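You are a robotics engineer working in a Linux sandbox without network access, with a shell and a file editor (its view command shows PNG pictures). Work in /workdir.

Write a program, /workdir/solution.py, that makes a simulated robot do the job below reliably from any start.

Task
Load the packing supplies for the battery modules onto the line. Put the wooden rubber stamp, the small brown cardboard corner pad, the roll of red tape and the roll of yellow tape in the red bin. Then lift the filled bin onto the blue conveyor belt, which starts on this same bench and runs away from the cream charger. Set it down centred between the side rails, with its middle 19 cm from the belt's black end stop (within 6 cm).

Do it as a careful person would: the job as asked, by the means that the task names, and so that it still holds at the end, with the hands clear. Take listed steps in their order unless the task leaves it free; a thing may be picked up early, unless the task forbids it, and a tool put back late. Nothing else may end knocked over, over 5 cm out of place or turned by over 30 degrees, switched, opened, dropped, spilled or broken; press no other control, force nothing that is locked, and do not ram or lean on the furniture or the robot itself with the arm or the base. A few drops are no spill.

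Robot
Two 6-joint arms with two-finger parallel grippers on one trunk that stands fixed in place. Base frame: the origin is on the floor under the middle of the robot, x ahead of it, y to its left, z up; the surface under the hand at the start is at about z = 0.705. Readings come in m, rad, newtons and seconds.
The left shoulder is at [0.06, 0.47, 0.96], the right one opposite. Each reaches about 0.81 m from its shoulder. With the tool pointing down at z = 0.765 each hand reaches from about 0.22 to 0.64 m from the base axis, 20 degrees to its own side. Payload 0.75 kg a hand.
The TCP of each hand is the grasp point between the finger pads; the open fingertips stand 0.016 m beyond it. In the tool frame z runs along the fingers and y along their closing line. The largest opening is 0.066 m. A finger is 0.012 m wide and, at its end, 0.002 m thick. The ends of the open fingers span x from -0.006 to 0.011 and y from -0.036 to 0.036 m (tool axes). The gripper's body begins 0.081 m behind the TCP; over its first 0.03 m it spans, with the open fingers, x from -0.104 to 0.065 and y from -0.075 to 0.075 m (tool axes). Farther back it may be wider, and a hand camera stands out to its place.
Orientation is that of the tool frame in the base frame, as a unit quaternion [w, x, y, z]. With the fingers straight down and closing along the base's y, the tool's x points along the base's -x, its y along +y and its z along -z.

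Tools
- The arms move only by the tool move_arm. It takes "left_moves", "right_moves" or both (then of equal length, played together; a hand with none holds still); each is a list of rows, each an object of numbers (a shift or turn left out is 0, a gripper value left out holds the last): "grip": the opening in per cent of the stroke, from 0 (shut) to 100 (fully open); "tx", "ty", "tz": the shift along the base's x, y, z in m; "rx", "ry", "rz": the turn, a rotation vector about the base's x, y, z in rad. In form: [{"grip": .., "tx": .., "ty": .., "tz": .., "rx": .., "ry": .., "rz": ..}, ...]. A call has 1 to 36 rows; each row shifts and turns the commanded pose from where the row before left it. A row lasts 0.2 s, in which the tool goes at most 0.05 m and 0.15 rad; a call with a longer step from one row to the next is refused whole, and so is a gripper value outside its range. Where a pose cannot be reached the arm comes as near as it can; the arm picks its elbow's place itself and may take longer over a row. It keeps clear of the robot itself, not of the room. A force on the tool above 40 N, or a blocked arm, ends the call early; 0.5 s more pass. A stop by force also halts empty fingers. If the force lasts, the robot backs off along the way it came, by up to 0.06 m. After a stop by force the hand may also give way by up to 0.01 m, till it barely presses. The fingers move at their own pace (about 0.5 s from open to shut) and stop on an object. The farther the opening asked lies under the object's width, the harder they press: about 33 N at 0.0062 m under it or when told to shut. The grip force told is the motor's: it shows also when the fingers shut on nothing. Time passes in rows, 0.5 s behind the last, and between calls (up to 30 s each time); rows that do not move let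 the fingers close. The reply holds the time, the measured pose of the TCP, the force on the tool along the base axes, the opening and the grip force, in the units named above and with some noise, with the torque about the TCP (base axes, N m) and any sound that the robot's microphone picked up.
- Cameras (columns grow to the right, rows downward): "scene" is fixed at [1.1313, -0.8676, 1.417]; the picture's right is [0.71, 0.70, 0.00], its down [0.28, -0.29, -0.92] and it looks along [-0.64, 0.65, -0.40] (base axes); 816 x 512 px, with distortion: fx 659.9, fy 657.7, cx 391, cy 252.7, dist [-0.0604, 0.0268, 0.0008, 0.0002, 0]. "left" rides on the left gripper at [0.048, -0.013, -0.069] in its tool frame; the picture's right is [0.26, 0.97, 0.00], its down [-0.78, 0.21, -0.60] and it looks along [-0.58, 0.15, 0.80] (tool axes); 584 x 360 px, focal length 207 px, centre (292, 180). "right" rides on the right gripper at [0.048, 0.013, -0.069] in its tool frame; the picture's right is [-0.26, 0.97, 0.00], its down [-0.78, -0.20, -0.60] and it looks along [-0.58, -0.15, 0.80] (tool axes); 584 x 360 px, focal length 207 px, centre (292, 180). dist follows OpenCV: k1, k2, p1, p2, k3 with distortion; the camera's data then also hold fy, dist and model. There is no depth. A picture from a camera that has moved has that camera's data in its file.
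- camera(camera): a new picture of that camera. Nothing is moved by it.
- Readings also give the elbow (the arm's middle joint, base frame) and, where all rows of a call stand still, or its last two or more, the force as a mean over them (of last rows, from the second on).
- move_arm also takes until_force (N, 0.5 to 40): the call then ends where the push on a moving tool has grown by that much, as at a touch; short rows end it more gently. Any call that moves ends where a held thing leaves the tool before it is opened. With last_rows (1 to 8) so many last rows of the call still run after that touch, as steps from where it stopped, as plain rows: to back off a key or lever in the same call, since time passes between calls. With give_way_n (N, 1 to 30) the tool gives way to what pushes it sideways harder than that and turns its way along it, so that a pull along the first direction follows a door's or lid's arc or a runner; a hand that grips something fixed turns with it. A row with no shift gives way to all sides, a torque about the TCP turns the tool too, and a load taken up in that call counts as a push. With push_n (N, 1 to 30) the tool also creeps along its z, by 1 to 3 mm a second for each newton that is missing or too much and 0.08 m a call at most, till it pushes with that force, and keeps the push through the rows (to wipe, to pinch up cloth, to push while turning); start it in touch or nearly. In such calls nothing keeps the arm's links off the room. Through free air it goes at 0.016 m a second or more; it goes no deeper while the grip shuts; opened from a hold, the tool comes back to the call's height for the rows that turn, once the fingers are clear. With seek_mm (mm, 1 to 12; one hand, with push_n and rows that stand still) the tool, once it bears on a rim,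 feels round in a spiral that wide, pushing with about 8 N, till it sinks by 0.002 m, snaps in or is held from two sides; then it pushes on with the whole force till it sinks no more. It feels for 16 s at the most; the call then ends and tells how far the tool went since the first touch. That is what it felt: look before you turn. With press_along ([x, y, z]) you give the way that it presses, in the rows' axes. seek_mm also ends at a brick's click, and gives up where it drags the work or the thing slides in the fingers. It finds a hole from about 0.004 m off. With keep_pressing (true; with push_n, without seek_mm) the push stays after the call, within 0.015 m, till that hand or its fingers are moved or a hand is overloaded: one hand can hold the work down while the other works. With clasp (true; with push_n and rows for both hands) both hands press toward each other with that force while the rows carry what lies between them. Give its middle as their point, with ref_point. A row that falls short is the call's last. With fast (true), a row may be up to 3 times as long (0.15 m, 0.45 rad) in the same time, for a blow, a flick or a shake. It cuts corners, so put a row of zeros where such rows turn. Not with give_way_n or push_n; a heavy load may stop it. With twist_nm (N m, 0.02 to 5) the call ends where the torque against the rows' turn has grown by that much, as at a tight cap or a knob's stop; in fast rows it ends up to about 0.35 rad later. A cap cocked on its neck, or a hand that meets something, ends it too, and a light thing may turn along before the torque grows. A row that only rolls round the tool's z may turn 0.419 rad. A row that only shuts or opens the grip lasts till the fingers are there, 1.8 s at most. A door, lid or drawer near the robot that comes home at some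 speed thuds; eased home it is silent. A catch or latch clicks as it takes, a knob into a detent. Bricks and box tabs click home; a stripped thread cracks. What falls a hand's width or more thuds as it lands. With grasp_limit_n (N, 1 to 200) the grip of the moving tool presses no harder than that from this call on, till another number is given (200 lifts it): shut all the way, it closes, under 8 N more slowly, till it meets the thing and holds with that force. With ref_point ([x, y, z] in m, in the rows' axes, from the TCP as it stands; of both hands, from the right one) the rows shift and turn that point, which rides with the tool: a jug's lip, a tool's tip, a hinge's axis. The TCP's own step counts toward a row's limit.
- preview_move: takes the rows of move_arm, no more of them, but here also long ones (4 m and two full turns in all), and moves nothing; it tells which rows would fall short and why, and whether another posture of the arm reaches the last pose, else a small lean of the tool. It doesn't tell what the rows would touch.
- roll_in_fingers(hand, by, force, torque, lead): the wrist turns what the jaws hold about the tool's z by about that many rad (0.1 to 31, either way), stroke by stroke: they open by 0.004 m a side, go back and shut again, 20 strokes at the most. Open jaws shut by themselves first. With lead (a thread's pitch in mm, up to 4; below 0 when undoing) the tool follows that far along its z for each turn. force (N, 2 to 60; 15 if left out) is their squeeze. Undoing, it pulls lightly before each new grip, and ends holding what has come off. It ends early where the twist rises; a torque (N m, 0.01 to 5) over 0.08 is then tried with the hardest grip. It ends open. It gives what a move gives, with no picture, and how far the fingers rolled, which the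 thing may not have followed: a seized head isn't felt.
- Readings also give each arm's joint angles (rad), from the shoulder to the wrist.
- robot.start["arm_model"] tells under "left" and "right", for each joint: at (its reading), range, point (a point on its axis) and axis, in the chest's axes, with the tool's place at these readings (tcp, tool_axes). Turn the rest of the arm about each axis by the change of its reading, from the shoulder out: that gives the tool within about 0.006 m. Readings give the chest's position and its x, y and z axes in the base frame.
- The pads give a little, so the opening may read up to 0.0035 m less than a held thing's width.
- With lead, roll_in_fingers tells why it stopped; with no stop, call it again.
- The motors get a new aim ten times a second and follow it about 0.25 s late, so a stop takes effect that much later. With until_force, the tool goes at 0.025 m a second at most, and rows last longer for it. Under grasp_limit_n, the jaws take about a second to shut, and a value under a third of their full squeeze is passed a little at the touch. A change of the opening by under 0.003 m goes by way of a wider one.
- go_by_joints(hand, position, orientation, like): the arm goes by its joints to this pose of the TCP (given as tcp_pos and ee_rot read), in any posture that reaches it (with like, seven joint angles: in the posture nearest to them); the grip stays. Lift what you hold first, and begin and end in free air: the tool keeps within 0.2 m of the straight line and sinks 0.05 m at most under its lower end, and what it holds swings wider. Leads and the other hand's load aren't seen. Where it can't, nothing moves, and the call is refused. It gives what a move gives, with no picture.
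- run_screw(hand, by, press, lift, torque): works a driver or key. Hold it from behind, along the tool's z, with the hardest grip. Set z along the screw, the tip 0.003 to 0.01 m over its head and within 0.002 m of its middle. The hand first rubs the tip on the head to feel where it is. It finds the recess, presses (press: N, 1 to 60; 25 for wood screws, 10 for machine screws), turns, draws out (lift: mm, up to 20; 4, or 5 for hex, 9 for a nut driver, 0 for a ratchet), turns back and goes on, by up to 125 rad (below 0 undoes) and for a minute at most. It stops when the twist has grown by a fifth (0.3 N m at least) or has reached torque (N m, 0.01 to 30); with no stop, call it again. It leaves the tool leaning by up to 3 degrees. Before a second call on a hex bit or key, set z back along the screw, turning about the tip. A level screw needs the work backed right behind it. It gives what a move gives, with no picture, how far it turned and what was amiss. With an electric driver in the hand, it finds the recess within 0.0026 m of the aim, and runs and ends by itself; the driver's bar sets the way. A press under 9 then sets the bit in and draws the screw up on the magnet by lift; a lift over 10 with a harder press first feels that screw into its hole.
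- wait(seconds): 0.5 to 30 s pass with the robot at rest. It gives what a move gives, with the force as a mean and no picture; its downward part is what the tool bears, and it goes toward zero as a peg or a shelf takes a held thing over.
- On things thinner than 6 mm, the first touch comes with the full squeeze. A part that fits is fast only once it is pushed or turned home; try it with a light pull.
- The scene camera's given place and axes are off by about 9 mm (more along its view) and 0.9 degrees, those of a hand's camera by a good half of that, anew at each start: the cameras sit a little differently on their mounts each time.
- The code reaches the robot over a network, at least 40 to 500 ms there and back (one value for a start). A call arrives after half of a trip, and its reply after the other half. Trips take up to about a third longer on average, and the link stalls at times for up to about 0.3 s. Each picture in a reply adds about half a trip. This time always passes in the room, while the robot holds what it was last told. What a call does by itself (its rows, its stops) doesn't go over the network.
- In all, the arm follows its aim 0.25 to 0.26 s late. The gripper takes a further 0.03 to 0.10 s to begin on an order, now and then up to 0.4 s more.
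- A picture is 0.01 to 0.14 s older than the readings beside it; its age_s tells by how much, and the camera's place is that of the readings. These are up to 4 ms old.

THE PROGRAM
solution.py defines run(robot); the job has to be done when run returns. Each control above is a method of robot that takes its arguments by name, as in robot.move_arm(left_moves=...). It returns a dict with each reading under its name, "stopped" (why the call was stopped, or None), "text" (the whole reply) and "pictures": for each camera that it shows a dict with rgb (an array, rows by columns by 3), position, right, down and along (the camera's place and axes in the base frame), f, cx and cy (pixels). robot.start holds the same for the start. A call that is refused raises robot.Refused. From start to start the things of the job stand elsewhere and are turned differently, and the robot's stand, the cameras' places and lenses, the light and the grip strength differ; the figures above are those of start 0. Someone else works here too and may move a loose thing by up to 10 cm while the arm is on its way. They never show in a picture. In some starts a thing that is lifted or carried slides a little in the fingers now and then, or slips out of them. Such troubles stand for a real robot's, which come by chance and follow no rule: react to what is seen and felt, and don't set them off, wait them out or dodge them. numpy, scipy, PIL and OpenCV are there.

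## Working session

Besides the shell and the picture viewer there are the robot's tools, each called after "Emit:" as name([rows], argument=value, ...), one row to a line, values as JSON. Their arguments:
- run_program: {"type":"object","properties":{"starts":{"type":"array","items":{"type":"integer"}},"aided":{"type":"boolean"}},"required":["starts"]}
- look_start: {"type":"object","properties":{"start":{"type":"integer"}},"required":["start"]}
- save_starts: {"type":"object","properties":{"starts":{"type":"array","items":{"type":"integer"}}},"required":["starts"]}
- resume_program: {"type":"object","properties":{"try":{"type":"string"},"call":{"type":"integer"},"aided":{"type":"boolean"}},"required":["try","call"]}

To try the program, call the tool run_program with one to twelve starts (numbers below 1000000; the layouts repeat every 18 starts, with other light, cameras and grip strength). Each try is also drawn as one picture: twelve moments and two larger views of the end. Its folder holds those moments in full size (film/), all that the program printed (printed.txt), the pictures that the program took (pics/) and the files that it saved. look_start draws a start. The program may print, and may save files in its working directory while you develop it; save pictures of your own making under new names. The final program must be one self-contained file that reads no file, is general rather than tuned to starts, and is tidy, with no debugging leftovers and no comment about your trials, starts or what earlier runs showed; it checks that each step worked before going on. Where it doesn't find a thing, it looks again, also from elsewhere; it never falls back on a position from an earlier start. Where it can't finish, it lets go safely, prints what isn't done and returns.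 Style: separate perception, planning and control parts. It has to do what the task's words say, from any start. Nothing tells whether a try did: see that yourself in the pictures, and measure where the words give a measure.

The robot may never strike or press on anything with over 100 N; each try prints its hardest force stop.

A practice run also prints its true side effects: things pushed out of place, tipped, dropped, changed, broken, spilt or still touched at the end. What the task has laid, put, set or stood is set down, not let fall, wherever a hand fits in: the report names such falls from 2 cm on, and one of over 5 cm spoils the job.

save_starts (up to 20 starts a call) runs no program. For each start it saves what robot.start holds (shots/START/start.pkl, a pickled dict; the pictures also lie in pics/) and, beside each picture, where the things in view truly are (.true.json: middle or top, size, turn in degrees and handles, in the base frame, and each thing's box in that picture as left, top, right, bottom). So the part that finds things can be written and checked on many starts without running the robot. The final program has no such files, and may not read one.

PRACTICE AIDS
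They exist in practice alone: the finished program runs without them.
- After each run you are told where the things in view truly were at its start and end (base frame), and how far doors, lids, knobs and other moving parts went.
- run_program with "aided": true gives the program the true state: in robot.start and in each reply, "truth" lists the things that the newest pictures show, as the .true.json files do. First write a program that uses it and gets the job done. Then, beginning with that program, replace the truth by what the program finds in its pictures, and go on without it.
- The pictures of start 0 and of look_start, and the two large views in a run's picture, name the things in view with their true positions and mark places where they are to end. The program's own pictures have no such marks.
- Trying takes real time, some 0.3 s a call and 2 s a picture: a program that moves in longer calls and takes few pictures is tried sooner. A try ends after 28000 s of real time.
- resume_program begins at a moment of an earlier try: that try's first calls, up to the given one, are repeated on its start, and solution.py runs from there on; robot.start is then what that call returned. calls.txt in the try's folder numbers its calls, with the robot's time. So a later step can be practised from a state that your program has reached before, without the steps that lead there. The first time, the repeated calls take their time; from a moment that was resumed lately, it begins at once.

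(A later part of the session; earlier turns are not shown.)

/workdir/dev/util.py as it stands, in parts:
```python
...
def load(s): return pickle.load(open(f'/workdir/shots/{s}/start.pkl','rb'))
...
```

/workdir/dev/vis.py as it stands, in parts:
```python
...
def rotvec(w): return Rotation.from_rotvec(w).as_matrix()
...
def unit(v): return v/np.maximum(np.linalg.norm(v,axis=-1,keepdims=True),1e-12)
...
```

View /workdir/dev/z.png

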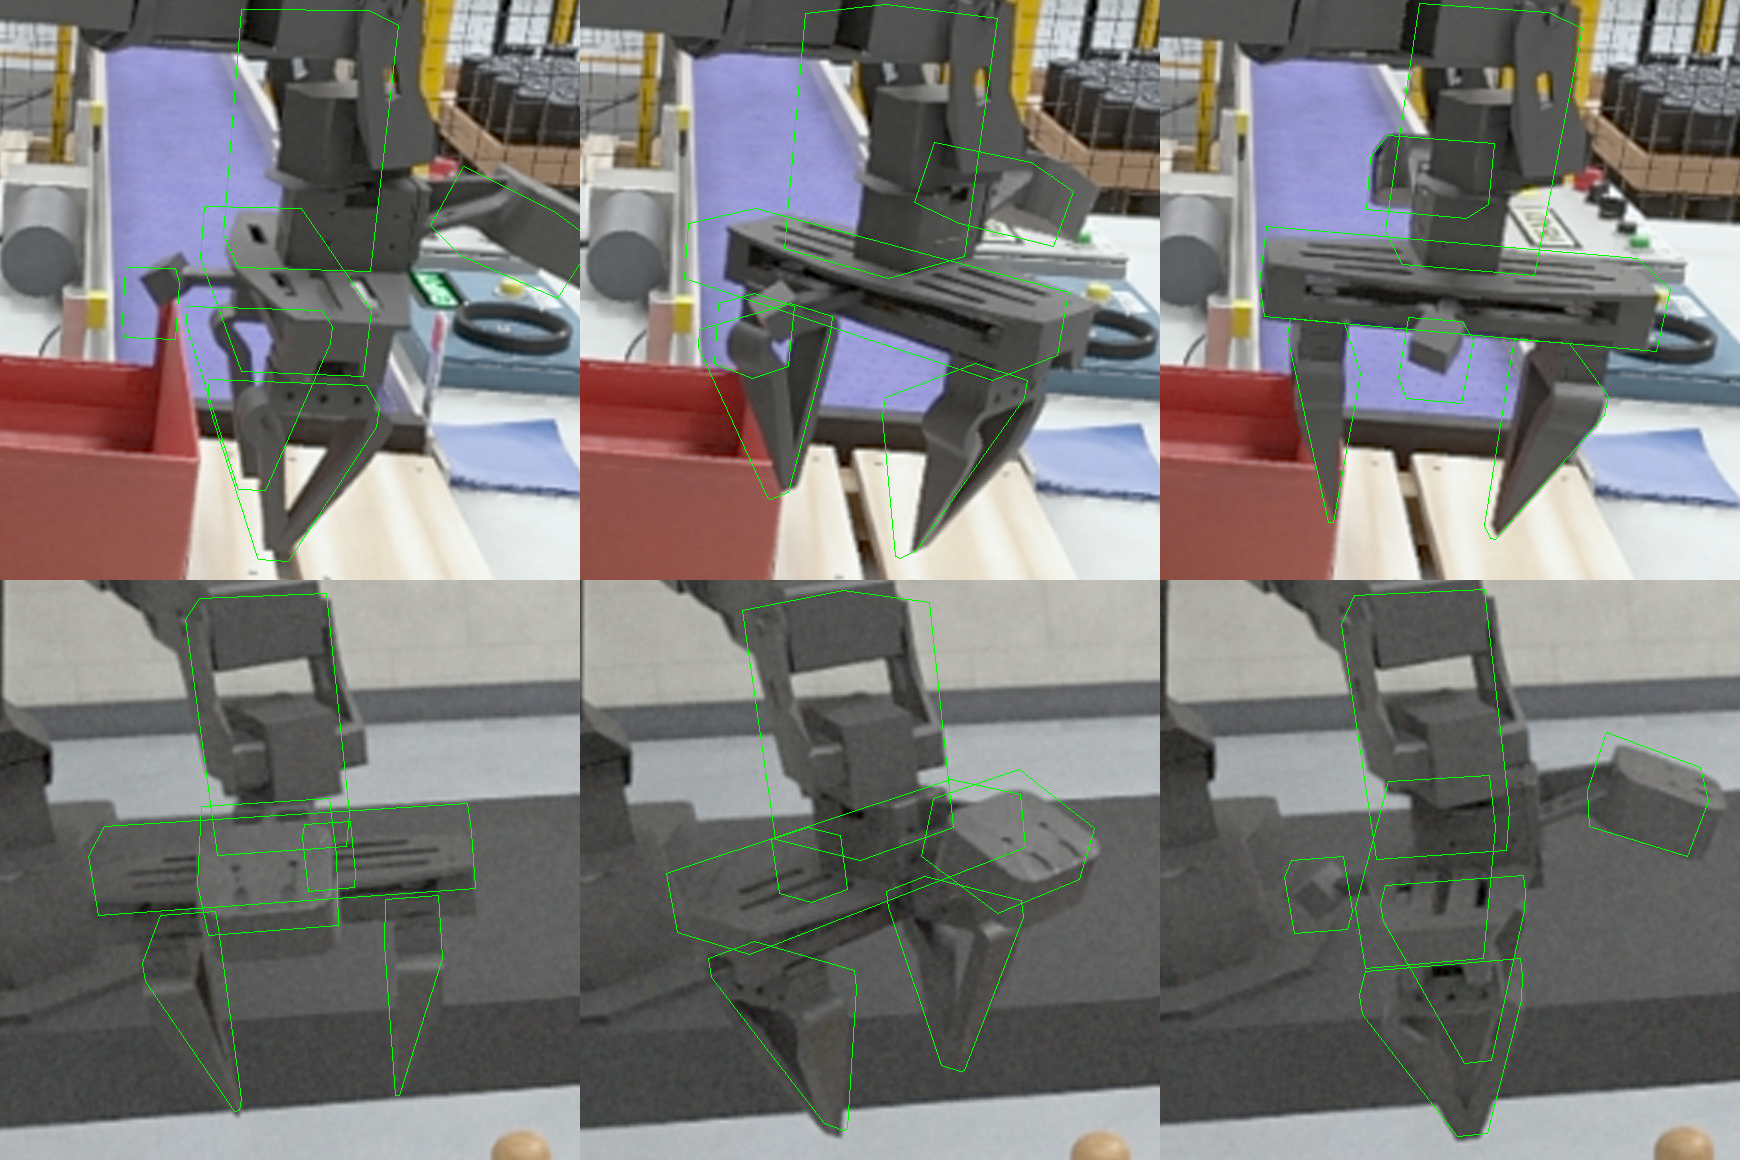

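```bash
cd /workdir; cat > solution.py <<'E'
import numpy as np, pickle, time
from scipy.spatial.transform import Rotation as Rot
np.set_printoptions(suppress=True,precision=1,linewidth=170)
LOG=[]
def quat(q): return Rot.from_quat([q[1],q[2],q[3],q[0]]).as_matrix()
DOWN=np.diag([-1.,1,-1])
def ori(yaw=0,tilt=0,az=0):
    a=np.radians(az)
    return Rot.from_rotvec(np.radians(tilt)*np.array([np.sin(a),-np.cos(a),0])).as_matrix()@Rot.from_euler('z',yaw,degrees=True).as_matrix()@DOWN
def run(robot):
    cmd={h:(np.array(robot.start[h+'_tcp_pos']),quat(robot.start[h+'_ee_rot'])) for h in('left','right')}
    def go(h,p,R,grip=None,pic=False,step=0.03,tag='',**kw):
        p0,R0=cmd[h]; d=np.array(p)-p0; w=Rot.from_matrix(R@R0.T).as_rotvec()
        n=int(max(1,np.ceil(np.linalg.norm(d)/step),np.ceil(np.linalg.norm(w)/(4*step))))
        row=dict(zip(('tx','ty','tz','rx','ry','rz'),map(float,np.r_[d,w]/n)))
        if grip is not None: row['grip']=grip
        r=robot.move_arm(**{h+'_moves':[row]*n+[{}]*2},**kw); cmd[h]=(np.array(p,float),R)
        print(tag,'err',(np.array(r[h+'_tcp_pos'])-p)*1000,np.degrees(Rot.from_matrix(quat(r[h+'_ee_rot'])@R.T).as_rotvec()),'F',r[h+'_ft_force'],'el',r[h+'_joint angles'][3],r[h+'_width'],r[h+'_gripper_force'],r['stopped'])
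        if pic:
            c=robot.camera(camera=h); s=robot.camera(camera='scene'); LOG.append((h,cmd[h],r,c,s))
            print('    ',[(t['centre'],t['yaw'],t['tilt'],t['foot_top_z']) for t in s['truth'] if t['name']=='reject bin' and 'centre' in t])
        return r
    R=ori(10,0,10); S=np.array([0.06,-0.47,0]); u=np.array([np.cos(.17),np.sin(.17),0])
    R=ori(10,30,10)
    for d in (0.5,0.54,0.56,0.57,0.58,0.59,0.595,0.6,0.58,0.55):
        z=0.88+0.173; go('right',S+u*(np.sqrt(d*d-(z-.96)**2)+0.1)+[0,0,0.88],R,tag='d=%.3f'%d)
    p=cmd['right'][0].copy()
    for d in ([0,0,.002],[0,0,.002],[0,0,.002],[0,0,-.002],[0,0,-.002],[0,0,-.002],[.002,0,0],[.002,0,0],[.002,0,0],[.002,0,0],[.002,0,0],[0,.002,0],[0,.002,0],[0,.002,0],[0,-.002,0],[0,-.002,0],[0,-.002,0],[0,0,0],[0,0,0]):
        p=p+d; go('right',p,R,tag=str(np.array(d)*1000))
    go('right',[0.3,-0.35,1.05],ori(0))
    b=[t for t in robot.start['truth'] if t['name']=='reject bin' and 'centre' in t][0]
    a=np.radians(b['yaw']); ex=np.array([np.cos(a),np.sin(a),0]); c=np.array(b['centre'])
    if ex@(np.array([0.06,.47,0])-c)<0: ex=-ex
    yaw=np.degrees(np.arctan2(ex[1],ex[0]))-90
    R=ori(yaw); g=c+ex*0.081
    go('left',[g[0],g[1],0.98],R,pic=True,tag='above')
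    go('left',[g[0],g[1],0.845],R,pic=True,tag='down',step=0.015)
    go('left',[g[0],g[1],0.845],R,grip=0,pic=True,tag='shut')
    for dz in (0.015,0.03,0.05): go('left',[g[0],g[1],0.845+dz],R,pic=True,tag='up',step=0.008)
    go('left',[g[0]+0.03,g[1],0.895],R,pic=True,tag='side',step=0.008)
    robot.wait(seconds=20)
    go('left',[g[0],g[1],0.895],R,pic=True,tag='back',step=0.008)
    go('left',[g[0],g[1],0.85],R,pic=True,tag='down',step=0.008)
    go('left',[g[0],g[1],0.85],R,grip=100,pic=True,tag='open')
    go('left',[g[0],g[1],0.98],R,pic=True,tag='above')
    pickle.dump((robot.start,LOG),open('log.pkl','wb'))
E
```

```text
(no output)
```

Emit:
run_program(starts=[3], aided=true)

```text
start 3: the program ran to its end; ended at 113 s after 64 calls; force stops 0; side effects: none; picture: runs/004_start3/film.png
truly, at the start (base frame, m): rubber stamp middle [0.376, -0.123, 0.81], turned 134.0 degrees; reject bin top [0.441, 0.116, 0.775], turned -72.0 degrees; insulating tape middle [0.459, -0.13, 0.78], turned 90.0 degrees; insulating tape middle [0.325, -0.333, 0.714], turned 11.0 degrees; cardboard corner pad middle [0.502, -0.233, 0.714], turned 180.0 degrees; reject bin middle [0.441, 0.116, 0.831], turned -72.0 degrees; conveyor loading spot top [0.515, 0.47, 0.76], turned 90.0 degrees; small wooden pallet middle [0.519, 0.04, 0.738], turned 90.0 degrees
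truly, at the end (base frame, m): rubber stamp middle [0.376, -0.123, 0.81], turned 134.0 degrees; reject bin top [0.441, 0.116, 0.775], turned -73.0 degrees; insulating tape middle [0.459, -0.13, 0.78], turned 90.0 degrees; insulating tape middle [0.325, -0.333, 0.714], turned 11.0 degrees; cardboard corner pad middle [0.502, -0.233, 0.714], turned 180.0 degrees; reject bin middle [0.441, 0.116, 0.831], turned -73.0 degrees; conveyor loading spot top [0.515, 0.47, 0.76], turned 90.0 degrees; small wooden pallet middle [0.519, 0.04, 0.738], turned 90.0 degrees; charger switch middle [0.575, -0.34, 0.769], turned to -45.0 degrees (shut -45.0, open 45.0)
truly, parts that move: charger switch turns from -45 (shut) to 45 (open) degrees: -45 at the start, -45 to -45 on the way, -45 at the end
r [-4.1 -0.1 -2. ] [0.7 0.6 0.4] F [-28.5, -4.6, -1.0] el 1.004 0.0659 0.1 None
[0. 2. 0.] err [-3.9 -2.1 -1.9] [0.7 0.6 0.4] F [-16.8, -3.3, 1.6] el 1.002 0.0659 0.0 None
[0. 2. 0.] err [-3.9 -2.8 -2.8] [0.7 0.6 0.4] F [-27.8, -5.1, 0.8] el 1.0 0.0659 0.0 None
[0. 2. 0.] err [-3.5 -2.5 -2.6] [0.8 0.6 0.6] F [-27.9, -4.9, -0.8] el 0.993 0.0659 0.1 None
[ 0. -2.  0.] err [-3.4 -0.4 -2.6] [0.8 0.6 0.6] F [-12.3, -2.7, 0.8] el 0.993 0.0659 0.1 None
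[ 0. -2.  0.] err [-3.1  0.4 -2.6] [0.7 0.6 0.4] F [-17.9, -2.5, 0.8] el 0.991 0.0659 0.1 None
[ 0. -2.  0.] err [-2.3 -0.  -2.8] [0.7 0.6 0.4] F [-13.3, -1.4, 1.1] el 0.991 0.0659 0.0 None
[0 0 0] err [-2.3 -0.1 -3. ] [0.7 0.6 0.4] F [-11.5, -1.1, 1.3] el 0.991 0.0659 0.1 None
[0 0 0] err [-2.2 -0.2 -3.1] [0.7 0.6 0.4] F [-11.5, -0.9, 0.5] el 0.991 0.0659 0.0 None
 err [ 2.6  1.8 -0.4] [0.3 0.2 0. ] F [12.6, 5.3, 3.2] el 1.909 0.0659 0.1 None
above err [-2.6  2.1  3. ] [-0.1  0.1  0.2] F [-13.9, 10.1, -3.8] el 1.396 0.0659 0.1 None
     [([0.441, 0.116, 0.831], -72.0, 0, [0.771, 0.891])]
down err [-1.   1.   6.4] [-0.6 -0.6  0.2] F [3.8, -2.6, 5.8] el 1.634 0.0659 0.1 None
     [([0.441, 0.116, 0.831], -72.0, 0, [0.771, 0.891])]
shut err [-1.   1.5  5.4] [-0.5 -0.5  0.4] F [3.0, -1.2, 7.8] el 1.635 0.003 32.4 None
     [([0.441, 0.117, 0.831], -72.0, 0, [0.771, 0.891])]
up err [-4.2  4.1 -8.4] [0.3 0.5 0.4] F [-5.5, 3.7, -6.1] el 1.632 0.003 31.6 None
     [([0.437, 0.12, 0.832], -72.0, 1, [0.771, 0.893])]
up err [ -6.5   5.8 -14.4] [0.9 1.4 0.2] F [-1.9, 1.2, -2.7] el 1.614 0.0033 31.6 None
     [([0.434, 0.121, 0.831], -73.0, 0, [0.771, 0.892])]
up err [ -6.    5.3 -19.2] [ 1.3  2.1 -0.1] F [-1.1, 0.1, -11.8] el 1.583 0.0026 32.1 None
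     [([0.434, 0.123, 0.839], -73.0, 6, [0.771, 0.907])]
side err [-5.6  3.9 -3.9] [0.  0.5 0.1] F [-17.1, 10.9, -5.1] el 1.466 0.0026 32.3 None
     [([0.465, 0.121, 0.855], -73.0, 5, [0.786, 0.924])]
back err [ -3.1   5.8 -17.4] [ 1.2  1.9 -0. ] F [17.9, -12.2, -5.7] el 1.571 0.0026 32.1 None
     [([0.436, 0.124, 0.84], -73.0, 6, [0.771, 0.908])]
down err [ 0.5  2.  10.3] [-0.8 -0.7 -0.2] F [5.1, -1.5, 13.8] el 1.623 0.0026 32.0 None
     [([0.441, 0.117, 0.831], -73.0, 0, [0.771, 0.891])]
open err [ 0.5  1.8 10.5] [-0.8 -0.7 -0.2] F [-4.0, 3.0, -1.3] el 1.623 0.0659 0.1 None
     [([0.441, 0.116, 0.831], -73.0, 0, [0.771, 0.891])]
above err [ -3.2   4.  -14.8] [ 1.   1.3 -0.1] F [-0.1, 0.6, -9.1] el 1.419 0.0659 0.1 None
     [([0.441, 0.116, 0.831], -73.0, 0, [0.771, 0.891])]
```

```bash
cd /workdir; head -32 runs/004_start3/printed.txt
```

```text
d=0.500 err [-6.  -2.1 -0.1] [0.8 1.  0.5] F [-17.8, -2.3, 2.0] el 1.414 0.0659 0.0 None
d=0.540 err [-5.  -2.4 -2.6] [0.8 0.6 0.5] F [-24.8, -4.5, -0.5] el 1.164 0.0659 0.1 None
d=0.560 err [-3.4 -2.3 -1. ] [0.8 0.6 0.6] F [-27.6, -4.2, -0.8] el 0.997 0.0659 0.0 None
d=0.570 err [-3.7 -2.5 -2.5] [0.8 0.6 0.5] F [-29.7, -5.7, -0.9] el 0.909 0.0659 0.1 None
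d=0.580 err [-4.1 -2.4 -2.5] [0.8 0.7 0.6] F [-32.5, -4.9, -1.4] el 0.813 0.0659 0.1 None
d=0.590 err [-3.6 -2.5 -2.8] [0.8 0.7 0.6] F [-35.2, -7.1, -0.6] el 0.688 0.0659 0.0 None
d=0.595 err [-3.9 -2.4 -3.7] [0.8 0.7 0.6] F [-29.7, -5.5, -1.3] el 0.62 0.0659 0.1 None
d=0.600 err [-4.1 -2.6 -3.6] [0.8 0.7 0.6] F [-37.0, -6.7, -1.2] el 0.534 0.0659 0.1 None
d=0.580 err [ -6.7  -2.8 -30.8] [0.3 3.  0.3] F [37.7, 5.5, -2.9] el 0.801 0.0659 0.1 None
d=0.550 err [ -6.5  -2.2 -27.1] [0.4 2.9 0.3] F [30.3, 5.9, -3.1] el 1.072 0.0659 0.1 None
[0. 0. 2.] err [ -6.5  -2.1 -27.4] [0.4 2.9 0.3] F [16.4, 3.4, -6.6] el 1.073 0.0659 0.1 None
[0. 0. 2.] err [ -6.6  -2.5 -28.8] [0.4 2.9 0.3] F [11.1, 1.8, -7.3] el 1.073 0.0659 0.0 None
[0. 0. 2.] err [ -6.8  -2.2 -30.1] [0.4 3.  0.3] F [10.2, 1.7, -8.0] el 1.072 0.0659 0.0 None
[ 0.  0. -2.] err [ -6.7  -2.2 -27.3] [0.6 2.9 0.3] F [3.8, 1.1, -6.7] el 1.072 0.0659 0.1 None
[ 0.  0. -2.] err [ -6.7  -2.1 -24.7] [0.6 2.9 0.3] F [20.3, 3.5, -3.4] el 1.072 0.0659 0.1 None
[ 0.  0. -2.] err [ -5.8  -1.9 -21.8] [0.6 2.4 0.3] F [13.9, 1.7, -3.6] el 1.072 0.0659 0.1 None
[2. 0. 0.] err [ -7.6  -2.  -21.3] [0.6 2.4 0.3] F [-10.4, -1.2, -5.7] el 1.072 0.0659 0.2 None
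[2. 0. 0.] err [ -5.8  -1.4 -14.5] [0.5 1.7 0.3] F [-12.6, -2.4, -3.5] el 1.052 0.0659 0.0 None
[2. 0. 0.] err [ -6.   -1.1 -11. ] [0.7 1.5 0.3] F [-19.4, -3.8, -3.0] el 1.042 0.0659 0.0 None
[2. 0. 0.] err [-4.2 -0.5 -3.5] [0.7 0.7 0.4] F [-26.5, -3.2, -1.4] el 1.018 0.0659 0.0 None
[2. 0. 0.] err [-4.1 -0.1 -2. ] [0.7 0.6 0.4] F [-28.5, -4.6, -1.0] el 1.004 0.0659 0.1 None
[0. 2. 0.] err [-3.9 -2.1 -1.9] [0.7 0.6 0.4] F [-16.8, -3.3, 1.6] el 1.002 0.0659 0.0 None
[0. 2. 0.] err [-3.9 -2.8 -2.8] [0.7 0.6 0.4] F [-27.8, -5.1, 0.8] el 1.0 0.0659 0.0 None
[0. 2. 0.] err [-3.5 -2.5 -2.6] [0.8 0.6 0.6] F [-27.9, -4.9, -0.8] el 0.993 0.0659 0.1 None
[ 0. -2.  0.] err [-3.4 -0.4 -2.6] [0.8 0.6 0.6] F [-12.3, -2.7, 0.8] el 0.993 0.0659 0.1 None
[ 0. -2.  0.] err [-3.1  0.4 -2.6] [0.7 0.6 0.4] F [-17.9, -2.5, 0.8] el 0.991 0.0659 0.1 None
[ 0. -2.  0.] err [-2.3 -0.  -2.8] [0.7 0.6 0.4] F [-13.3, -1.4, 1.1] el 0.991 0.0659 0.0 None
[0 0 0] err [-2.3 -0.1 -3. ] [0.7 0.6 0.4] F [-11.5, -1.1, 1.3] el 0.991 0.0659 0.1 None
[0 0 0] err [-2.2 -0.2 -3.1] [0.7 0.6 0.4] F [-11.5, -0.9, 0.5] el 0.991 0.0659 0.0 None
 err [ 2.6  1.8 -0.4] [0.3 0.2 0. ] F [12.6, 5.3, 3.2] el 1.909 0.0659 0.1 None
above err [-2.6  2.1  3. ] [-0.1  0.1  0.2] F [-13.9, 10.1, -3.8] el 1.396 0.0659 0.1 None
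     [([0.441, 0.116, 0.831], -72.0, 0, [0.771, 0.891])]
```

```bash
cd /workdir/dev; cat > f.py <<'E'
from vis import *
import pickle
np.set_printoptions(suppress=True,precision=1,linewidth=170)
IDX=[0,1,3,4,5,6]
def quat(q): return Rotation.from_quat([q[1],q[2],q[3],q[0]]).as_matrix()
def chain(m,q):
    R=np.eye(3); t=np.zeros(3); ax=[]; pt=[]
    for k,i in enumerate(IDX):
        a=unit(np.array(m['axis'][i])); p=np.array(m['point'][i])+[0,0,0.96]
        ax.append(R@a); pt.append(R@p+t)
        Q=rotvec(a*(q[k]-m['at'][i])); t=t+R@(p-Q@p); R=R@Q
    tcp=R@(np.array(m['tcp'])+[0,0,.96])+t; ax=np.array(ax)
    return tcp,R@np.array(m['tool_axes']).T,np.vstack([ax.T,np.cross(ax,tcp-np.array(pt)).T])
def ik(m,q,p,R):
    for _ in range(10):
        p1,R1,J=chain(m,q); q=q+np.linalg.solve(J,np.r_[Rotation.from_matrix(R@R1.T).as_rotvec(),p-p1])
    return q
if __name__=='__main__':
  for run in (3,9,14):
    st,L=pickle.load(open(f'../runs/003_start{run}/log.pkl','rb')); prev={h:np.array(st[h+'_joint angles'])[IDX] for h in('left','right')}
    mx=0;mr=0
    for h,cmd,r,c,s in L[:26]:
        m=st['arm_model'][h]; q=np.array(r[h+'_joint angles'])[IDX]; p,R,J=chain(m,q)
        mx=max(mx,np.linalg.norm(p-r[h+'_tcp_pos'])); mr=max(mr,Rotation.from_matrix(R@quat(r[h+'_ee_rot']).T).magnitude())
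        qc=ik(m,q,*cmd)
        if run<14: print(run,h[0],''.join('+' if d>0.03 else '-' if d<-0.03 else '0' for d in q-prev[h]),(q-qc)*1000,q[1:3])
        prev[h]=q
    print('fk err',mx,mr)
E
python3 f.py
```

```text
3 l --+0-- [-13.7  19.4 -27.4   9.6  19.9 -10.9] [-0.3  1.9]
3 r --+0-- [ 1.8 16.7 -5.4  2.4  9.6  1.8] [0.  1.7]
3 r -+-0-- [ -3.2 -19.   18.7   4.5   6.1  -5.2] [0.3 1.6]
3 r -0+0-- [ -7.6  12.    1.3  19.2  10.3 -11.4] [0.3 1.8]
3 r +0-0+0 [ -8.9   3.3   5.4  19.2  10.  -11.8] [0.3 1.5]
3 r ++-0-+ [ -7.9 -11.1  19.9  23.    8.  -20.3] [0.4 1.2]
3 r 0+-0-0 [ -3.5  -7.4  14.3  21.4   5.3 -15.1] [0.6 1.1]
3 r -0-0+- [ -7.7  11.9 -21.8  17.7  36.   -7.1] [0.6 1. ]
3 r ++-0+- [ -8.1  24.4 -48.5  12.8  60.6  -0.2] [0.8 0.8]
3 r --+0-+ [ 6.8 21.8 -4.8 -7.8  7.3 -2.4] [0.2 1.7]
3 r --+0-- [ -6.4   4.1  -3.9  11.5  16.7 -16.1] [0.2 2.1]
3 r 00000- [-10.7   2.3  -0.2  23.5  23.7 -23.9] [0.2 2.1]
3 r ++-0++ [ -6.3 -21.5  19.4  15.8  -2.2 -18.2] [0.5 1.6]
3 r +-+0++ [ -8.2  25.7 -14.4   6.4   6.6 -16.2] [0.1 1.7]
3 r --+0+- [ -4.9  19.2 -27.5   9.7  15.1  -3.9] [-0.3  1.9]
3 l ++-0+- [-12.9  -5.3  -3.2  17.   11.3  -5.9] [0.1 1.4]
3 l ++-0-0 [-10.5 -10.4  10.4  16.9   9.8 -11.6] [0.3 1.4]
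3 l 0+-0+0 [ -8.2 -11.6  19.1  16.9  -1.8  -9.3] [0.6 1.1]
3 l 00-0+- [ -8.4  10.5 -20.5  19.6  35.   -5.8] [0.6 0.9]
3 l --+0-- [ -2.9  47.9 -42.8   9.8  56.5  -2.3] [0.4 1.3]
3 l 0-+00+ [ -8.2  18.6   1.7   9.5  -0.4 -10.3] [0.3 1.4]
3 l 00000+ [ 0.9 15.8  4.4 -3.8  2.2 -3.6] [0.3 1.4]
3 l --+00+ [ 10.8  20.5  -6.9 -16.7  15.4   5.9] [0.2 1.6]
3 l --++-- [ -8.2   8.3  -1.3  15.8  14.7 -14.3] [0.  1.9]
3 l 0+-0-- [ -7.   -2.3  -6.8  23.7  37.1 -17.3] [0.2 1.8]
3 l +-+0++ [ -9.7   8.4   0.6  13.6   5.9 -15.9] [-0.3  1.9]
fk err 0.0007232494470324777 0.0030117416473558474
9 l --+0-- [  0.4  10.1 -13.3   4.7  12.9   1.3] [-0.3  1.9]
9 r --+0-- [ 2.1 12.8  4.4 -0.6  2.6  0.1] [0.  1.7]
9 r -+-0-- [  1.  -19.9  24.6   1.5  -0.9   0.1] [0.3 1.6]
9 r -0+0-- [-3.3 10.9 -1.5 16.2 15.2 -4.1] [0.3 1.8]
9 r +0-0+0 [-8.6  1.1 15.7 17.1 -0.2 -9.5] [0.3 1.5]
9 r ++-0-+ [ -5.6  -8.3  11.3  19.8   9.7 -14. ] [0.4 1.2]
9 r 0+-0-0 [-2.2 -2.7  7.8 18.2 13.  -7.7] [0.6 1.1]
9 r -0-0+- [ -5.6   4.3 -11.8  19.6  30.5  -1.9] [0.6 1. ]
9 r ++-0+- [ -8.   18.5 -34.8  12.7  44.8  -0.2] [0.7 0.8]
9 r --+0-+ [ 5.  25.  -8.1 -9.8  9.3  4.7] [0.2 1.7]
9 r --+0-- [-3.   7.2  0.9  4.5  4.7 -3.7] [0.2 2.1]
9 r 00000- [-12.3   6.1   1.   23.5  14.6 -21.5] [0.2 2.1]
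9 r ++-0++ [ -8.  -10.6  12.5  13.8  -0.2 -18.9] [0.5 1.6]
9 r +-+0++ [-3.9 19.8 -9.6  1.4  4.6 -6.9] [0.  1.7]
9 r --+0+- [ -2.3  15.3 -15.6   4.6   2.1  -3.4] [-0.3  1.9]
9 l ++-0+- [ -5.9 -12.7   8.2  12.    1.2  -1.8] [0.1 1.5]
9 l ++-0-0 [ -7.5 -13.8  17.8  12.    2.7  -7.5] [0.3 1.4]
9 l 0+-0+0 [ -7.2 -17.   26.7  12.  -12.   -7.2] [0.6 1.1]
9 l 00-0+- [-7.4  0.  -1.9 17.6 15.8  1.3] [0.6 1. ]
9 l --+0-- [ -5.   40.6 -28.5  14.9  42.4  -6.3] [0.4 1.4]
9 l +-+00+ [-1.1 15.3  3.1  2.5 -0.5 -7.1] [0.3 1.4]
9 l 00000+ [ 6.  12.6  6.6 -7.8  4.2  1.6] [0.3 1.4]
9 l --+00+ [ 15.8  20.4  -8.8 -17.6  20.4  10. ] [0.2 1.6]
9 l --++-- [-2.1  6.1 -5.  13.9 16.6 -5.2] [0.  1.9]
9 l 0+-0-- [ -7.  -12.6   7.5  19.7  26.  -18.3] [0.2 1.8]
9 l +-+0++ [ -6.6   7.1   0.7   9.7   7.9 -10.7] [-0.3  1.9]
fk err 0.001061124223660828 0.004842181588204696
fk err 0.0009180949360954431 0.00360107820645934
```

```bash
cd /workdir; cat > solution.py <<'E'
import numpy as np, pickle, time
from scipy.spatial.transform import Rotation as Rot
LOG=[]
DOWN=np.diag([-1.,1,-1])
def ori(yaw=0,tilt=0,az=0):
    a=np.radians(az)
    return Rot.from_rotvec(np.radians(tilt)*np.array([np.sin(a),-np.cos(a),0])).as_matrix()@Rot.from_euler('z',yaw,degrees=True).as_matrix()@DOWN
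def run(robot):
    cmd={}; rng=np.random.default_rng(1)
    for h,s in(('left',1),('right',-1)):
        cmd[h]=(np.array([0.4,s*0.35,1.0]),DOWN)
        r=robot.go_by_joints(hand=h,position=list(cmd[h][0]),orientation=[0,0,1,0])
    print(r['text']); LOG.append((dict(cmd),r,0))
    par={h:np.array([*cmd[h][0],0,0]) for h in cmd}
    for k in range(90):
        mv={}; size=rng.choice([0,0.004,0.01,0.03,0.08,0.15]); n=max(1,int(size/0.012))
        for h,s in(('left',1),('right',-1)):
            while True:
                x=par[h]+rng.uniform(-1,1,5)*size*np.array([1,1,1,250,100])
                R=ori(x[3]-s*20,x[4],-s*20); w=x[:3]-0.2*R[:,2]-[0.06,s*.47,.96]
                if 0.3<np.linalg.norm(w)<0.585 and 0.92<x[2]<1.05 and 0.28<s*x[1]<0.5 and x[0]>0.3 and abs(x[3])<70 and -10<x[4]<30: break
            par[h]=x; p0,R0=cmd[h]; cmd[h]=(x[:3],R)
            d=np.r_[x[:3]-p0,Rot.from_matrix(R@R0.T).as_rotvec()]; mv[h]=d
        n=int(max(1,max(max(np.linalg.norm(d[:3])/0.025,np.linalg.norm(d[3:])/0.1) for d in mv.values())+1))
        r=robot.move_arm(**{h+'_moves':[dict(zip(('tx','ty','tz','rx','ry','rz'),map(float,d/n)))]*n for h,d in mv.items()})
        if r['stopped']: print(k,r['stopped'])
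        LOG.append((dict(cmd),r,size))
    pickle.dump((robot.start['arm_model'],LOG),open('log.pkl','wb'))
E
```

```text
(no output)
```

Emit:
run_program(starts=[3,9,14])

```text
start 3: the program ran to its end; ended at 134 s after 92 calls; force stops 0; side effects: none; picture: runs/005_start3/film.png
truly, at the start (base frame, m): rubber stamp middle [0.376, -0.123, 0.81], turned 134.0 degrees; reject bin top [0.441, 0.116, 0.775], turned -72.0 degrees; insulating tape middle [0.459, -0.13, 0.78], turned 90.0 degrees; insulating tape middle [0.325, -0.333, 0.714], turned 11.0 degrees; cardboard corner pad middle [0.502, -0.233, 0.714], turned 180.0 degrees; reject bin middle [0.441, 0.116, 0.831], turned -72.0 degrees; conveyor loading spot top [0.515, 0.47, 0.76], turned 90.0 degrees; small wooden pallet middle [0.519, 0.04, 0.738], turned 90.0 degrees
truly, at the end (base frame, m): rubber stamp middle [0.376, -0.123, 0.81], turned 134.0 degrees; reject bin top [0.441, 0.116, 0.775], turned -72.0 degrees; insulating tape middle [0.459, -0.13, 0.78], turned 90.0 degrees; insulating tape middle [0.325, -0.333, 0.714], turned 11.0 degrees; cardboard corner pad middle [0.502, -0.233, 0.714], turned 180.0 degrees; reject bin middle [0.441, 0.116, 0.831], turned -72.0 degrees; conveyor loading spot top [0.515, 0.47, 0.76], turned 90.0 degrees; sprung contact pin middle [0.465, -0.507, 0.754], slid to -0.0 (shut 0.0, open 0.003); sprung contact pin middle [0.465, -0.53, 0.754], slid to -0.0 (shut 0.0, open 0.003); charger switch middle [0.575, -0.34, 0.769], turned to -45.0 degrees (shut -45.0, open 45.0); rag middle [0.73, 0.39, 0.708], its own corners [[0.793, 0.327, 0.706], [0.794, 0.332, 0.708], [0.79, 0.332, 0.709], [0.787, 0.328, 0.711]], 27%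 lying open
truly, parts that move: charger switch turns from -45 (shut) to 45 (open) degrees: -45 at the start, -45 to -45 on the way, -45 at the end; sprung contact pin slides from 0 (shut) to 3 (open) mm: -0 at the start, -0 to -0 on the way, -0 at the end
time: 3.7
left_tcp_pos: [0.4007, 0.349, 0.989]
left_ee_rot: [-0.016, -0.001, 1.0, 0.006]
left_ft_force: [12.9, -5.0, 2.4]
left_moment: [0.11, 0.35, 0.02]
left_width: 0.0659
left_gripper_force: 0.1
left_joint angles: [0.342, 0.056, 0.0, 1.744, 0.0, 1.377, 0.342]
left_elbow: [0.132, 0.445, 1.2559]
right_tcp_pos: [0.4003, -0.3484, 0.9878]
right_ee_rot: [-0.017, 0.002, 1.0, -0.007]
right_ft_force: [16.4, 6.5, 2.8]
right_moment: [-0.07, 0.4, -0.1]
right_width: 0.0659
right_gripper_force: 0.0
right_joint angles: [0.344, 0.058, 0.0, 1.744, 0.0, 1.379, 0.346]
right_elbow: [0.132, -0.444, 1.2562]
chest position: [-0.0002, 0.0001, 0.96]
chest axes: [[1.0, 0.0, 0.0], [0.0, 1.0, 0.0], [0.0, 0.0, 1.0]]

start 9: the program ran to its end; ended at 98 s after 92 calls; force stops 0; side effects: none; picture: runs/005_start9/film.png
truly, at the start (base frame, m): rubber stamp middle [0.34, -0.115, 0.81], turned 90.0 degrees; reject bin top [0.4, 0.08, 0.775], turned -180.0 degrees; insulating tape middle [0.43, -0.13, 0.78], turned 90.0 degrees; insulating tape middle [0.34, -0.22, 0.714], turned 90.0 degrees; cardboard corner pad middle [0.45, -0.23, 0.714], turned -180.0 degrees; reject bin middle [0.4, 0.08, 0.831], turned -180.0 degrees; conveyor loading spot top [0.565, 0.47, 0.76], turned 90.0 degrees; small wooden pallet middle [0.49, 0.04, 0.738], turned 90.0 degrees; sprung contact pin middle [0.515, -0.347, 0.754], slid to -0.0 (shut 0.0, open 0.003); sprung contact pin middle [0.515, -0.37, 0.754], slid to -0.0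 (shut 0.0, open 0.003)
truly, at the end (base frame, m): rubber stamp middle [0.34, -0.115, 0.81], turned 90.0 degrees; reject bin top [0.4, 0.08, 0.775], turned -180.0 degrees; insulating tape middle [0.43, -0.13, 0.78], turned 90.0 degrees; insulating tape middle [0.34, -0.22, 0.714], turned 90.0 degrees; cardboard corner pad middle [0.45, -0.23, 0.714], turned -180.0 degrees; reject bin middle [0.4, 0.08, 0.831], turned -180.0 degrees; conveyor loading spot top [0.565, 0.47, 0.76], turned 90.0 degrees; sprung contact pin middle [0.515, -0.37, 0.754], slid to -0.0 (shut 0.0, open 0.003); sprung contact pin middle [0.515, -0.347, 0.754], slid to -0.0 (shut 0.0, open 0.003); charger switch middle [0.625, -0.34, 0.769], turned to -45.0 degrees (shut -45.0, open 45.0); rag middle [0.78, 0.39, 0.708], its own corners [[0.843, 0.327, 0.706], [0.844, 0.332, 0.708], [0.84, 0.332, 0.709], [0.837, 0.328, 0.711]], 27% lying open
truly, parts that move: sprung contact pin slides from 0 (shut) to 3 (open) mm: -0 at the start, -0 to -0 on the way, -0 at the end; charger switch turns from -45 (shut) to 45 (open) degrees: -45 at the start, -45 to -45 on the way, -45 at the end
time: 2.7
left_tcp_pos: [0.3999, 0.3484, 0.9884]
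left_ee_rot: [-0.017, 0.002, 1.0, 0.006]
left_ft_force: [12.9, -4.7, 2.2]
left_moment: [0.07, 0.29, 0.0]
left_width: 0.066
left_gripper_force: 0.1
left_joint angles: [0.342, 0.056, 0.0, 1.744, 0.0, 1.379, 0.339]
left_elbow: [0.132, 0.444, 1.2559]
right_tcp_pos: [0.4005, -0.3474, 0.9881]
right_ee_rot: [-0.018, 0.0, 1.0, -0.005]
right_ft_force: [15.2, 6.4, 1.9]
right_moment: [0.02, 0.34, -0.08]
right_width: 0.066
right_gripper_force: 0.1
right_joint angles: [0.344, 0.058, 0.0, 1.744, 0.002, 1.377, 0.344]
right_elbow: [0.132, -0.444, 1.2562]
chest position: [-0.0001, 0.0001, 0.9599]
chest axes: [[1.0, 0.0, 0.0], [0.0, 1.0, 0.0], [0.0, 0.0, 1.0]]

start 14: the program ran to its end; ended at 97 s after 92 calls; force stops 0; side effects: none; picture: runs/005_start14/film.png
truly, at the start (base frame, m): rubber stamp middle [0.307, -0.13, 0.81], turned -169.0 degrees; reject bin top [0.399, 0.042, 0.775], turned -85.0 degrees; insulating tape middle [0.389, -0.13, 0.78], turned 90.0 degrees; insulating tape middle [0.268, -0.339, 0.714], turned -50.0 degrees; cardboard corner pad middle [0.417, -0.233, 0.714], turned -161.0 degrees; reject bin middle [0.399, 0.042, 0.831], turned -85.0 degrees; conveyor loading spot top [0.465, 0.47, 0.76], turned 90.0 degrees; small wooden pallet middle [0.449, 0.04, 0.738], turned 90.0 degrees
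truly, at the end (base frame, m): rubber stamp middle [0.307, -0.13, 0.81], turned -169.0 degrees; reject bin top [0.399, 0.042, 0.775], turned -85.0 degrees; insulating tape middle [0.389, -0.13, 0.78], turned 90.0 degrees; insulating tape middle [0.268, -0.339, 0.714], turned -50.0 degrees; cardboard corner pad middle [0.417, -0.233, 0.714], turned -161.0 degrees; reject bin middle [0.399, 0.042, 0.831], turned -85.0 degrees; conveyor loading spot top [0.465, 0.47, 0.76], turned 90.0 degrees; sprung contact pin middle [0.415, -0.507, 0.754], slid to -0.0 (shut 0.0, open 0.003); sprung contact pin middle [0.415, -0.53, 0.754], slid to -0.0 (shut 0.0, open 0.003); charger switch middle [0.525, -0.34, 0.769], turned to -45.0 degrees (shut -45.0, open 45.0); rag middle [0.68, 0.39, 0.708], its own corners [[0.743, 0.326, 0.706], [0.744, 0.332, 0.708], [0.74, 0.332, 0.709], [0.737, 0.328, 0.711]], 27% lying open
truly, parts that move: charger switch turns from -45 (shut) to 45 (open) degrees: -45 at the start, -45 to -45 on the way, -45 at the end; sprung contact pin slides from 0 (shut) to 3 (open) mm: -0 at the start, -0 to -0 on the way, -0 at the end
time: 3.1
left_tcp_pos: [0.4003, 0.3492, 0.9878]
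left_ee_rot: [-0.015, -0.001, 1.0, 0.006]
left_ft_force: [14.8, -6.5, 2.1]
left_moment: [0.17, 0.26, -0.01]
left_width: 0.0659
left_gripper_force: 0.1
left_joint angles: [0.342, 0.054, 0.0, 1.749, -0.002, 1.372, 0.342]
left_elbow: [0.131, 0.4448, 1.256]
right_tcp_pos: [0.401, -0.3481, 0.9882]
right_ee_rot: [-0.018, -0.001, 1.0, -0.005]
right_ft_force: [17.7, 7.1, 2.3]
right_moment: [-0.04, 0.38, -0.03]
right_width: 0.0659
right_gripper_force: 0.1
right_joint angles: [0.342, 0.061, 0.0, 1.738, 0.002, 1.382, 0.339]
right_elbow: [0.133, -0.4439, 1.256]
chest position: [0.0001, 0.0, 0.96]
chest axes: [[1.0, 0.0, 0.0], [0.0, 1.0, 0.0], [0.0, 0.0, 1.0]]
```

```bash
cd /workdir/dev; cat > g.py <<'E'
from f import *
from scipy.optimize import least_squares
np.set_printoptions(suppress=True,precision=1,linewidth=170)
for run in (3,9,14):
  M,L=pickle.load(open(f'../runs/005_start{run}/log.pkl','rb'))
  for h in('left','right'):
    m=M[h]; Q=np.array([np.array(r[h+'_joint angles'])[IDX] for c,r,s in L]); C=np.array([ik(m,q,*c[h]) for q,(c,r,s) in zip(Q,L)])
    if run==9 and h=='right':
        for k in range(1,36): print(L[k][2],(C[k]-C[k-1])*1000,'|',(Q[k]-C[k])*1000)
    # gravity feature: lever of tcp / wrist / camera about each joint
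    Gf=[]
    for q in Q:
        p,R,J=chain(m,q); f=[]
        for off in ([0,0,-0.1],):
            d=R@np.array(off); f.append(-(J[5]+np.cross(J[:3].T,d)[:,2]))
        Gf.append(f[0])
    Gf=np.array(Gf); out=[]
    for j in range(6):
        def pred(x):
            b,g,c,b1=x; mid=C[1:,j]+g*Gf[1:,j]+c; bb=b+b1*abs(Gf[1:,j]); return np.clip(Q[:-1,j],mid-bb,mid+bb)
        s=least_squares(lambda x:np.r_[pred(x)-Q[1:,j],x[[1,3]]*0.01],[0.005,0,0,0],loss='soft_l1',f_scale=.003)
        out.append(np.r_[s.x*1000,s.fun.std()*1000,(Q-C)[:,j].std()*1000])
    print(run,h); print(np.array(out).T)
E
python3 g.py
```

```text
3 left
[[   3.     5.6   -1.9    1.7    4.6    4.5]
 [   0.    50.3   11.5 -116.1   47.4    0.3]
 [   1.3    3.1   -0.6   -0.1    1.    -0.2]
 [   0.    31.5   42.2  111.6   38.2   -0.1]
 [   2.5    2.6    3.9    1.6    3.7    3.5]
 [   3.7   15.2   10.1    2.3    6.     5.4]]
3 right
[[  3.    2.    2.4   1.7   5.    5.3]
 [  0.   28.2  89.5  36.5  16.3  -0.9]
 [  1.3   4.7 -15.4   0.1  -1.9   0.1]
 [  0.   42.7  23.6 164.4  36.4   1.9]
 [  2.4   2.4   5.    2.8   3.5   4.2]
 [  3.6  16.6  11.1   3.7   6.4   6.4]]
9 left
[[  3.    5.8   7.    1.7   4.5   4.6]
 [  0.   53.1 -25.4  11.   29.7  -0.1]
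 [  1.1   1.4  10.3  -0.3  -0.3   0.1]
 [  0.   29.1   6.3   6.6 -13.5  -0.3]
 [  1.8   2.3   3.1   1.6   2.7   3.2]
 [  3.3  14.4   8.3   2.1   4.9   5.3]]
0.01 [ -10.6   11.7  -17.8   -0.1   -2.7 -318.5] | [ 1.5 21.2 17.7  1.8 -4.4  1.3]
0.03 [   4.3  -75.6  152.1    0.5 -102.7   66.4] | [-2.8 31.7  1.6  1.3 -1.6 -2.1]
0.0 [ 0. -0. -0. -0.  0.  0.] | [-2.8 31.7  3.6  1.3 -1.6 -2.1]
0.004 [ -1.2   0.4  11.8   0.1 -17.1  -6.2] | [-1.6 31.4 -3.2  1.2  5.5  4. ]
0.004 [10.  -4.4 -0.1 -0.5  8.8  0.1] | [-2.7 32.7  2.9  1.6 -2.3 -3.1]
0.03 [-26.1  69.  -34.9   1.6 -49.3 102.4] | [ 2.4 -0.3 16.8  1.   2.  -9.5]
0.004 [-10.7   9.2 -10.9   0.5   2.8 -24.6] | [ 4.1 -0.5 15.8  0.5 -0.8  8.1]
0.08 [-207.1  110.4 -321.     1.4  245.9   27.5] | [ 5.2 -0.8 20.8  1.1 -7.8 -3.4]
0.08 [-173.1  -89.6   47.    28.5  -13.8  -92.2] | [ 3.4 34.8  1.8 -1.4  4.   2.8]
0.004 [  1.5  -1.7  10.   -1.6  -5.1 -15.9] | [ 0.9 34.5 -1.2  0.2  6.1  2.7]
0.0 [-0. -0. -0.  0.  0. -0.] | [ 0.9 34.5 -0.2  0.2  6.1  2.7]
0.004 [-6.4 -7.8 15.3 -0.6 -5.  -0. ] | [ 1.3 32.3  3.4  0.8  2.1 -4.2]
0.15 [ 375.    97.5   90.3  -27.7 -164.4   52.5] | [-3.6  2.7  1.1  0.5  2.5  1.3]
0.03 [ 63.  -35.3  25.7  -2.9  -4.1 -16.3] | [-1.6 34.1  1.4  0.4 -0.4  3.6]
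0.01 [ -6.9 -35.6  42.3   0.4 -16.9   2.7] | [ 3.3 34.7 -0.9  2.   6.5 -3.1]
0.01 [-17.7  18.    6.2   1.2 -25.6 -58.4] | [-0.  15.6  3.9  1.8  0.1  1.3]
0.03 [ 52.8  -5.8  53.   -1.8   0.3 149.1] | [-1.8 21.4  0.9 -1.4 -2.3 -7.8]
0.08 [  40.8  174.7 -328.4  -10.9   31.7 -197.4] | [-5.7  3.8 11.3  2.5  1.1  0.6]
0.15 [ -15.6  -85.9  100.6   -7.9 -160.5  363.4] | [ 0.9 38.6 -1.3  5.4  6.6 -9.8]
0.0 [ 0.  0. -0.  0.  0. -0.] | [-1.1 38.6  0.7  5.4  6.6 -7.8]
0.03 [ 12.4 -55.1  84.3  -3.2 -16.5 -20.7] | [-2.4 39.7 -3.6  1.6  6.1  3.9]
0.08 [ -58.3  105.5    8.9   14.6 -240.    87. ] | [ 1.8 -0.7  1.5  0.9  6.1 -4. ]
0.08 [-123.5 -183.1  314.2   76.2 -143.5   82.5] | [ 4.3 37.4 -3.7 -0.3  3.6 -6.5]
0.15 [ -80.7 -111.8  -50.5   50.1  113.6  124.3] | [ 1.  32.2 18.8  1.6 -5.  -8.8]
0.0 [-0. -0.  0.  0. -0. -0.] | [ 0.  30.2 18.8  3.6 -5.  -6.8]
0.08 [ -96.2  175.6 -311.5    7.4  222.8   21.7] | [  3.2  -2.4  24.2   0.2 -11.8  -0.5]
0.01 [-19.2  -0.4  -1.2   7.9   4.2 -25.4] | [ 3.5  2.  17.5 -2.7 -6.   6.8]
0.004 [ -6.5   7.8 -15.3   3.7   4.5  -6.4] | [ 2.9  1.2 18.8 -1.4 -3.5 -0.7]
0.01 [ 11.8  33.7 -69.  -10.6  41.  -14.3] | [-1.8 -1.5 19.8 -2.8 -3.4  8.6]
0.01 [ 10.5  -5.4  25.2  -4.4 -17.1  22.6] | [-3.3  5.9  8.6  1.6 -2.4 -9. ]
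0.01 [-21.  -14.    9.1   9.    5.4 -11.7] | [ 4.6 19.9  2.5 -7.4  1.2  2.7]
0.004 [-10.1  -1.6  14.1   7.  -15.7 -15.1] | [ 4.8 21.5  7.4 -5.4 -3.1  2.8]
0.01 [  5.4 -18.8   3.   -2.   11.7  32.4] | [-2.7 36.3  6.4 -0.4 -3.8 -8.6]
0.01 [-23.4 -10.3  17.   17.6 -19.5 -56.5] | [ 3.8 39.6 -3.6 -7.  10.8  6.9]
0.004 [  8.5   8.2 -24.5  -6.5  18.   17.8] | [-3.8 31.3 20.9  0.5 -4.2 -6.9]
9 right
[[  2.8   1.3  -1.3   0.4   3.4   5.4]
 [  0.   29.5 112.4 213.3 -12.4   2.5]
 [  1.3   4.7 -23.7   1.   -0.9   1.1]
 [  0.   42.7  33.1 183.   45.1   1.6]
 [  2.    2.5   5.    2.4   3.9   3.9]
 [  3.3  16.1  10.7   3.2   5.8   6.3]]
14 left
[[  4.4  12.6  11.4   2.2   2.7   5. ]
 [  0.   54.1 -21.4  19.8  46.7   2.7]
 [  1.1   2.4   9.   -1.4  -0.3   0.4]
 [  0.   17.4  -3.9  57.5  84.6   1.5]
 [  3.1   3.1   5.2   1.6   4.3   4. ]
 [  5.   16.3  10.1   2.4   5.6   6. ]]
14 right
[[  3.3   0.9 -16.4   1.5   3.    4.9]
 [  0.   19.4  71.2 119.  -42.6  -0.2]
 [  2.    8.2  -9.4  -0.5  -1.3   1.9]
 [  0.   46.1  89.4  45.2  88.8   1.2]
 [  2.3   3.2   6.    2.3   3.9   3.7]
 [  3.8  17.3  12.3   2.9   6.5   5.9]]
```

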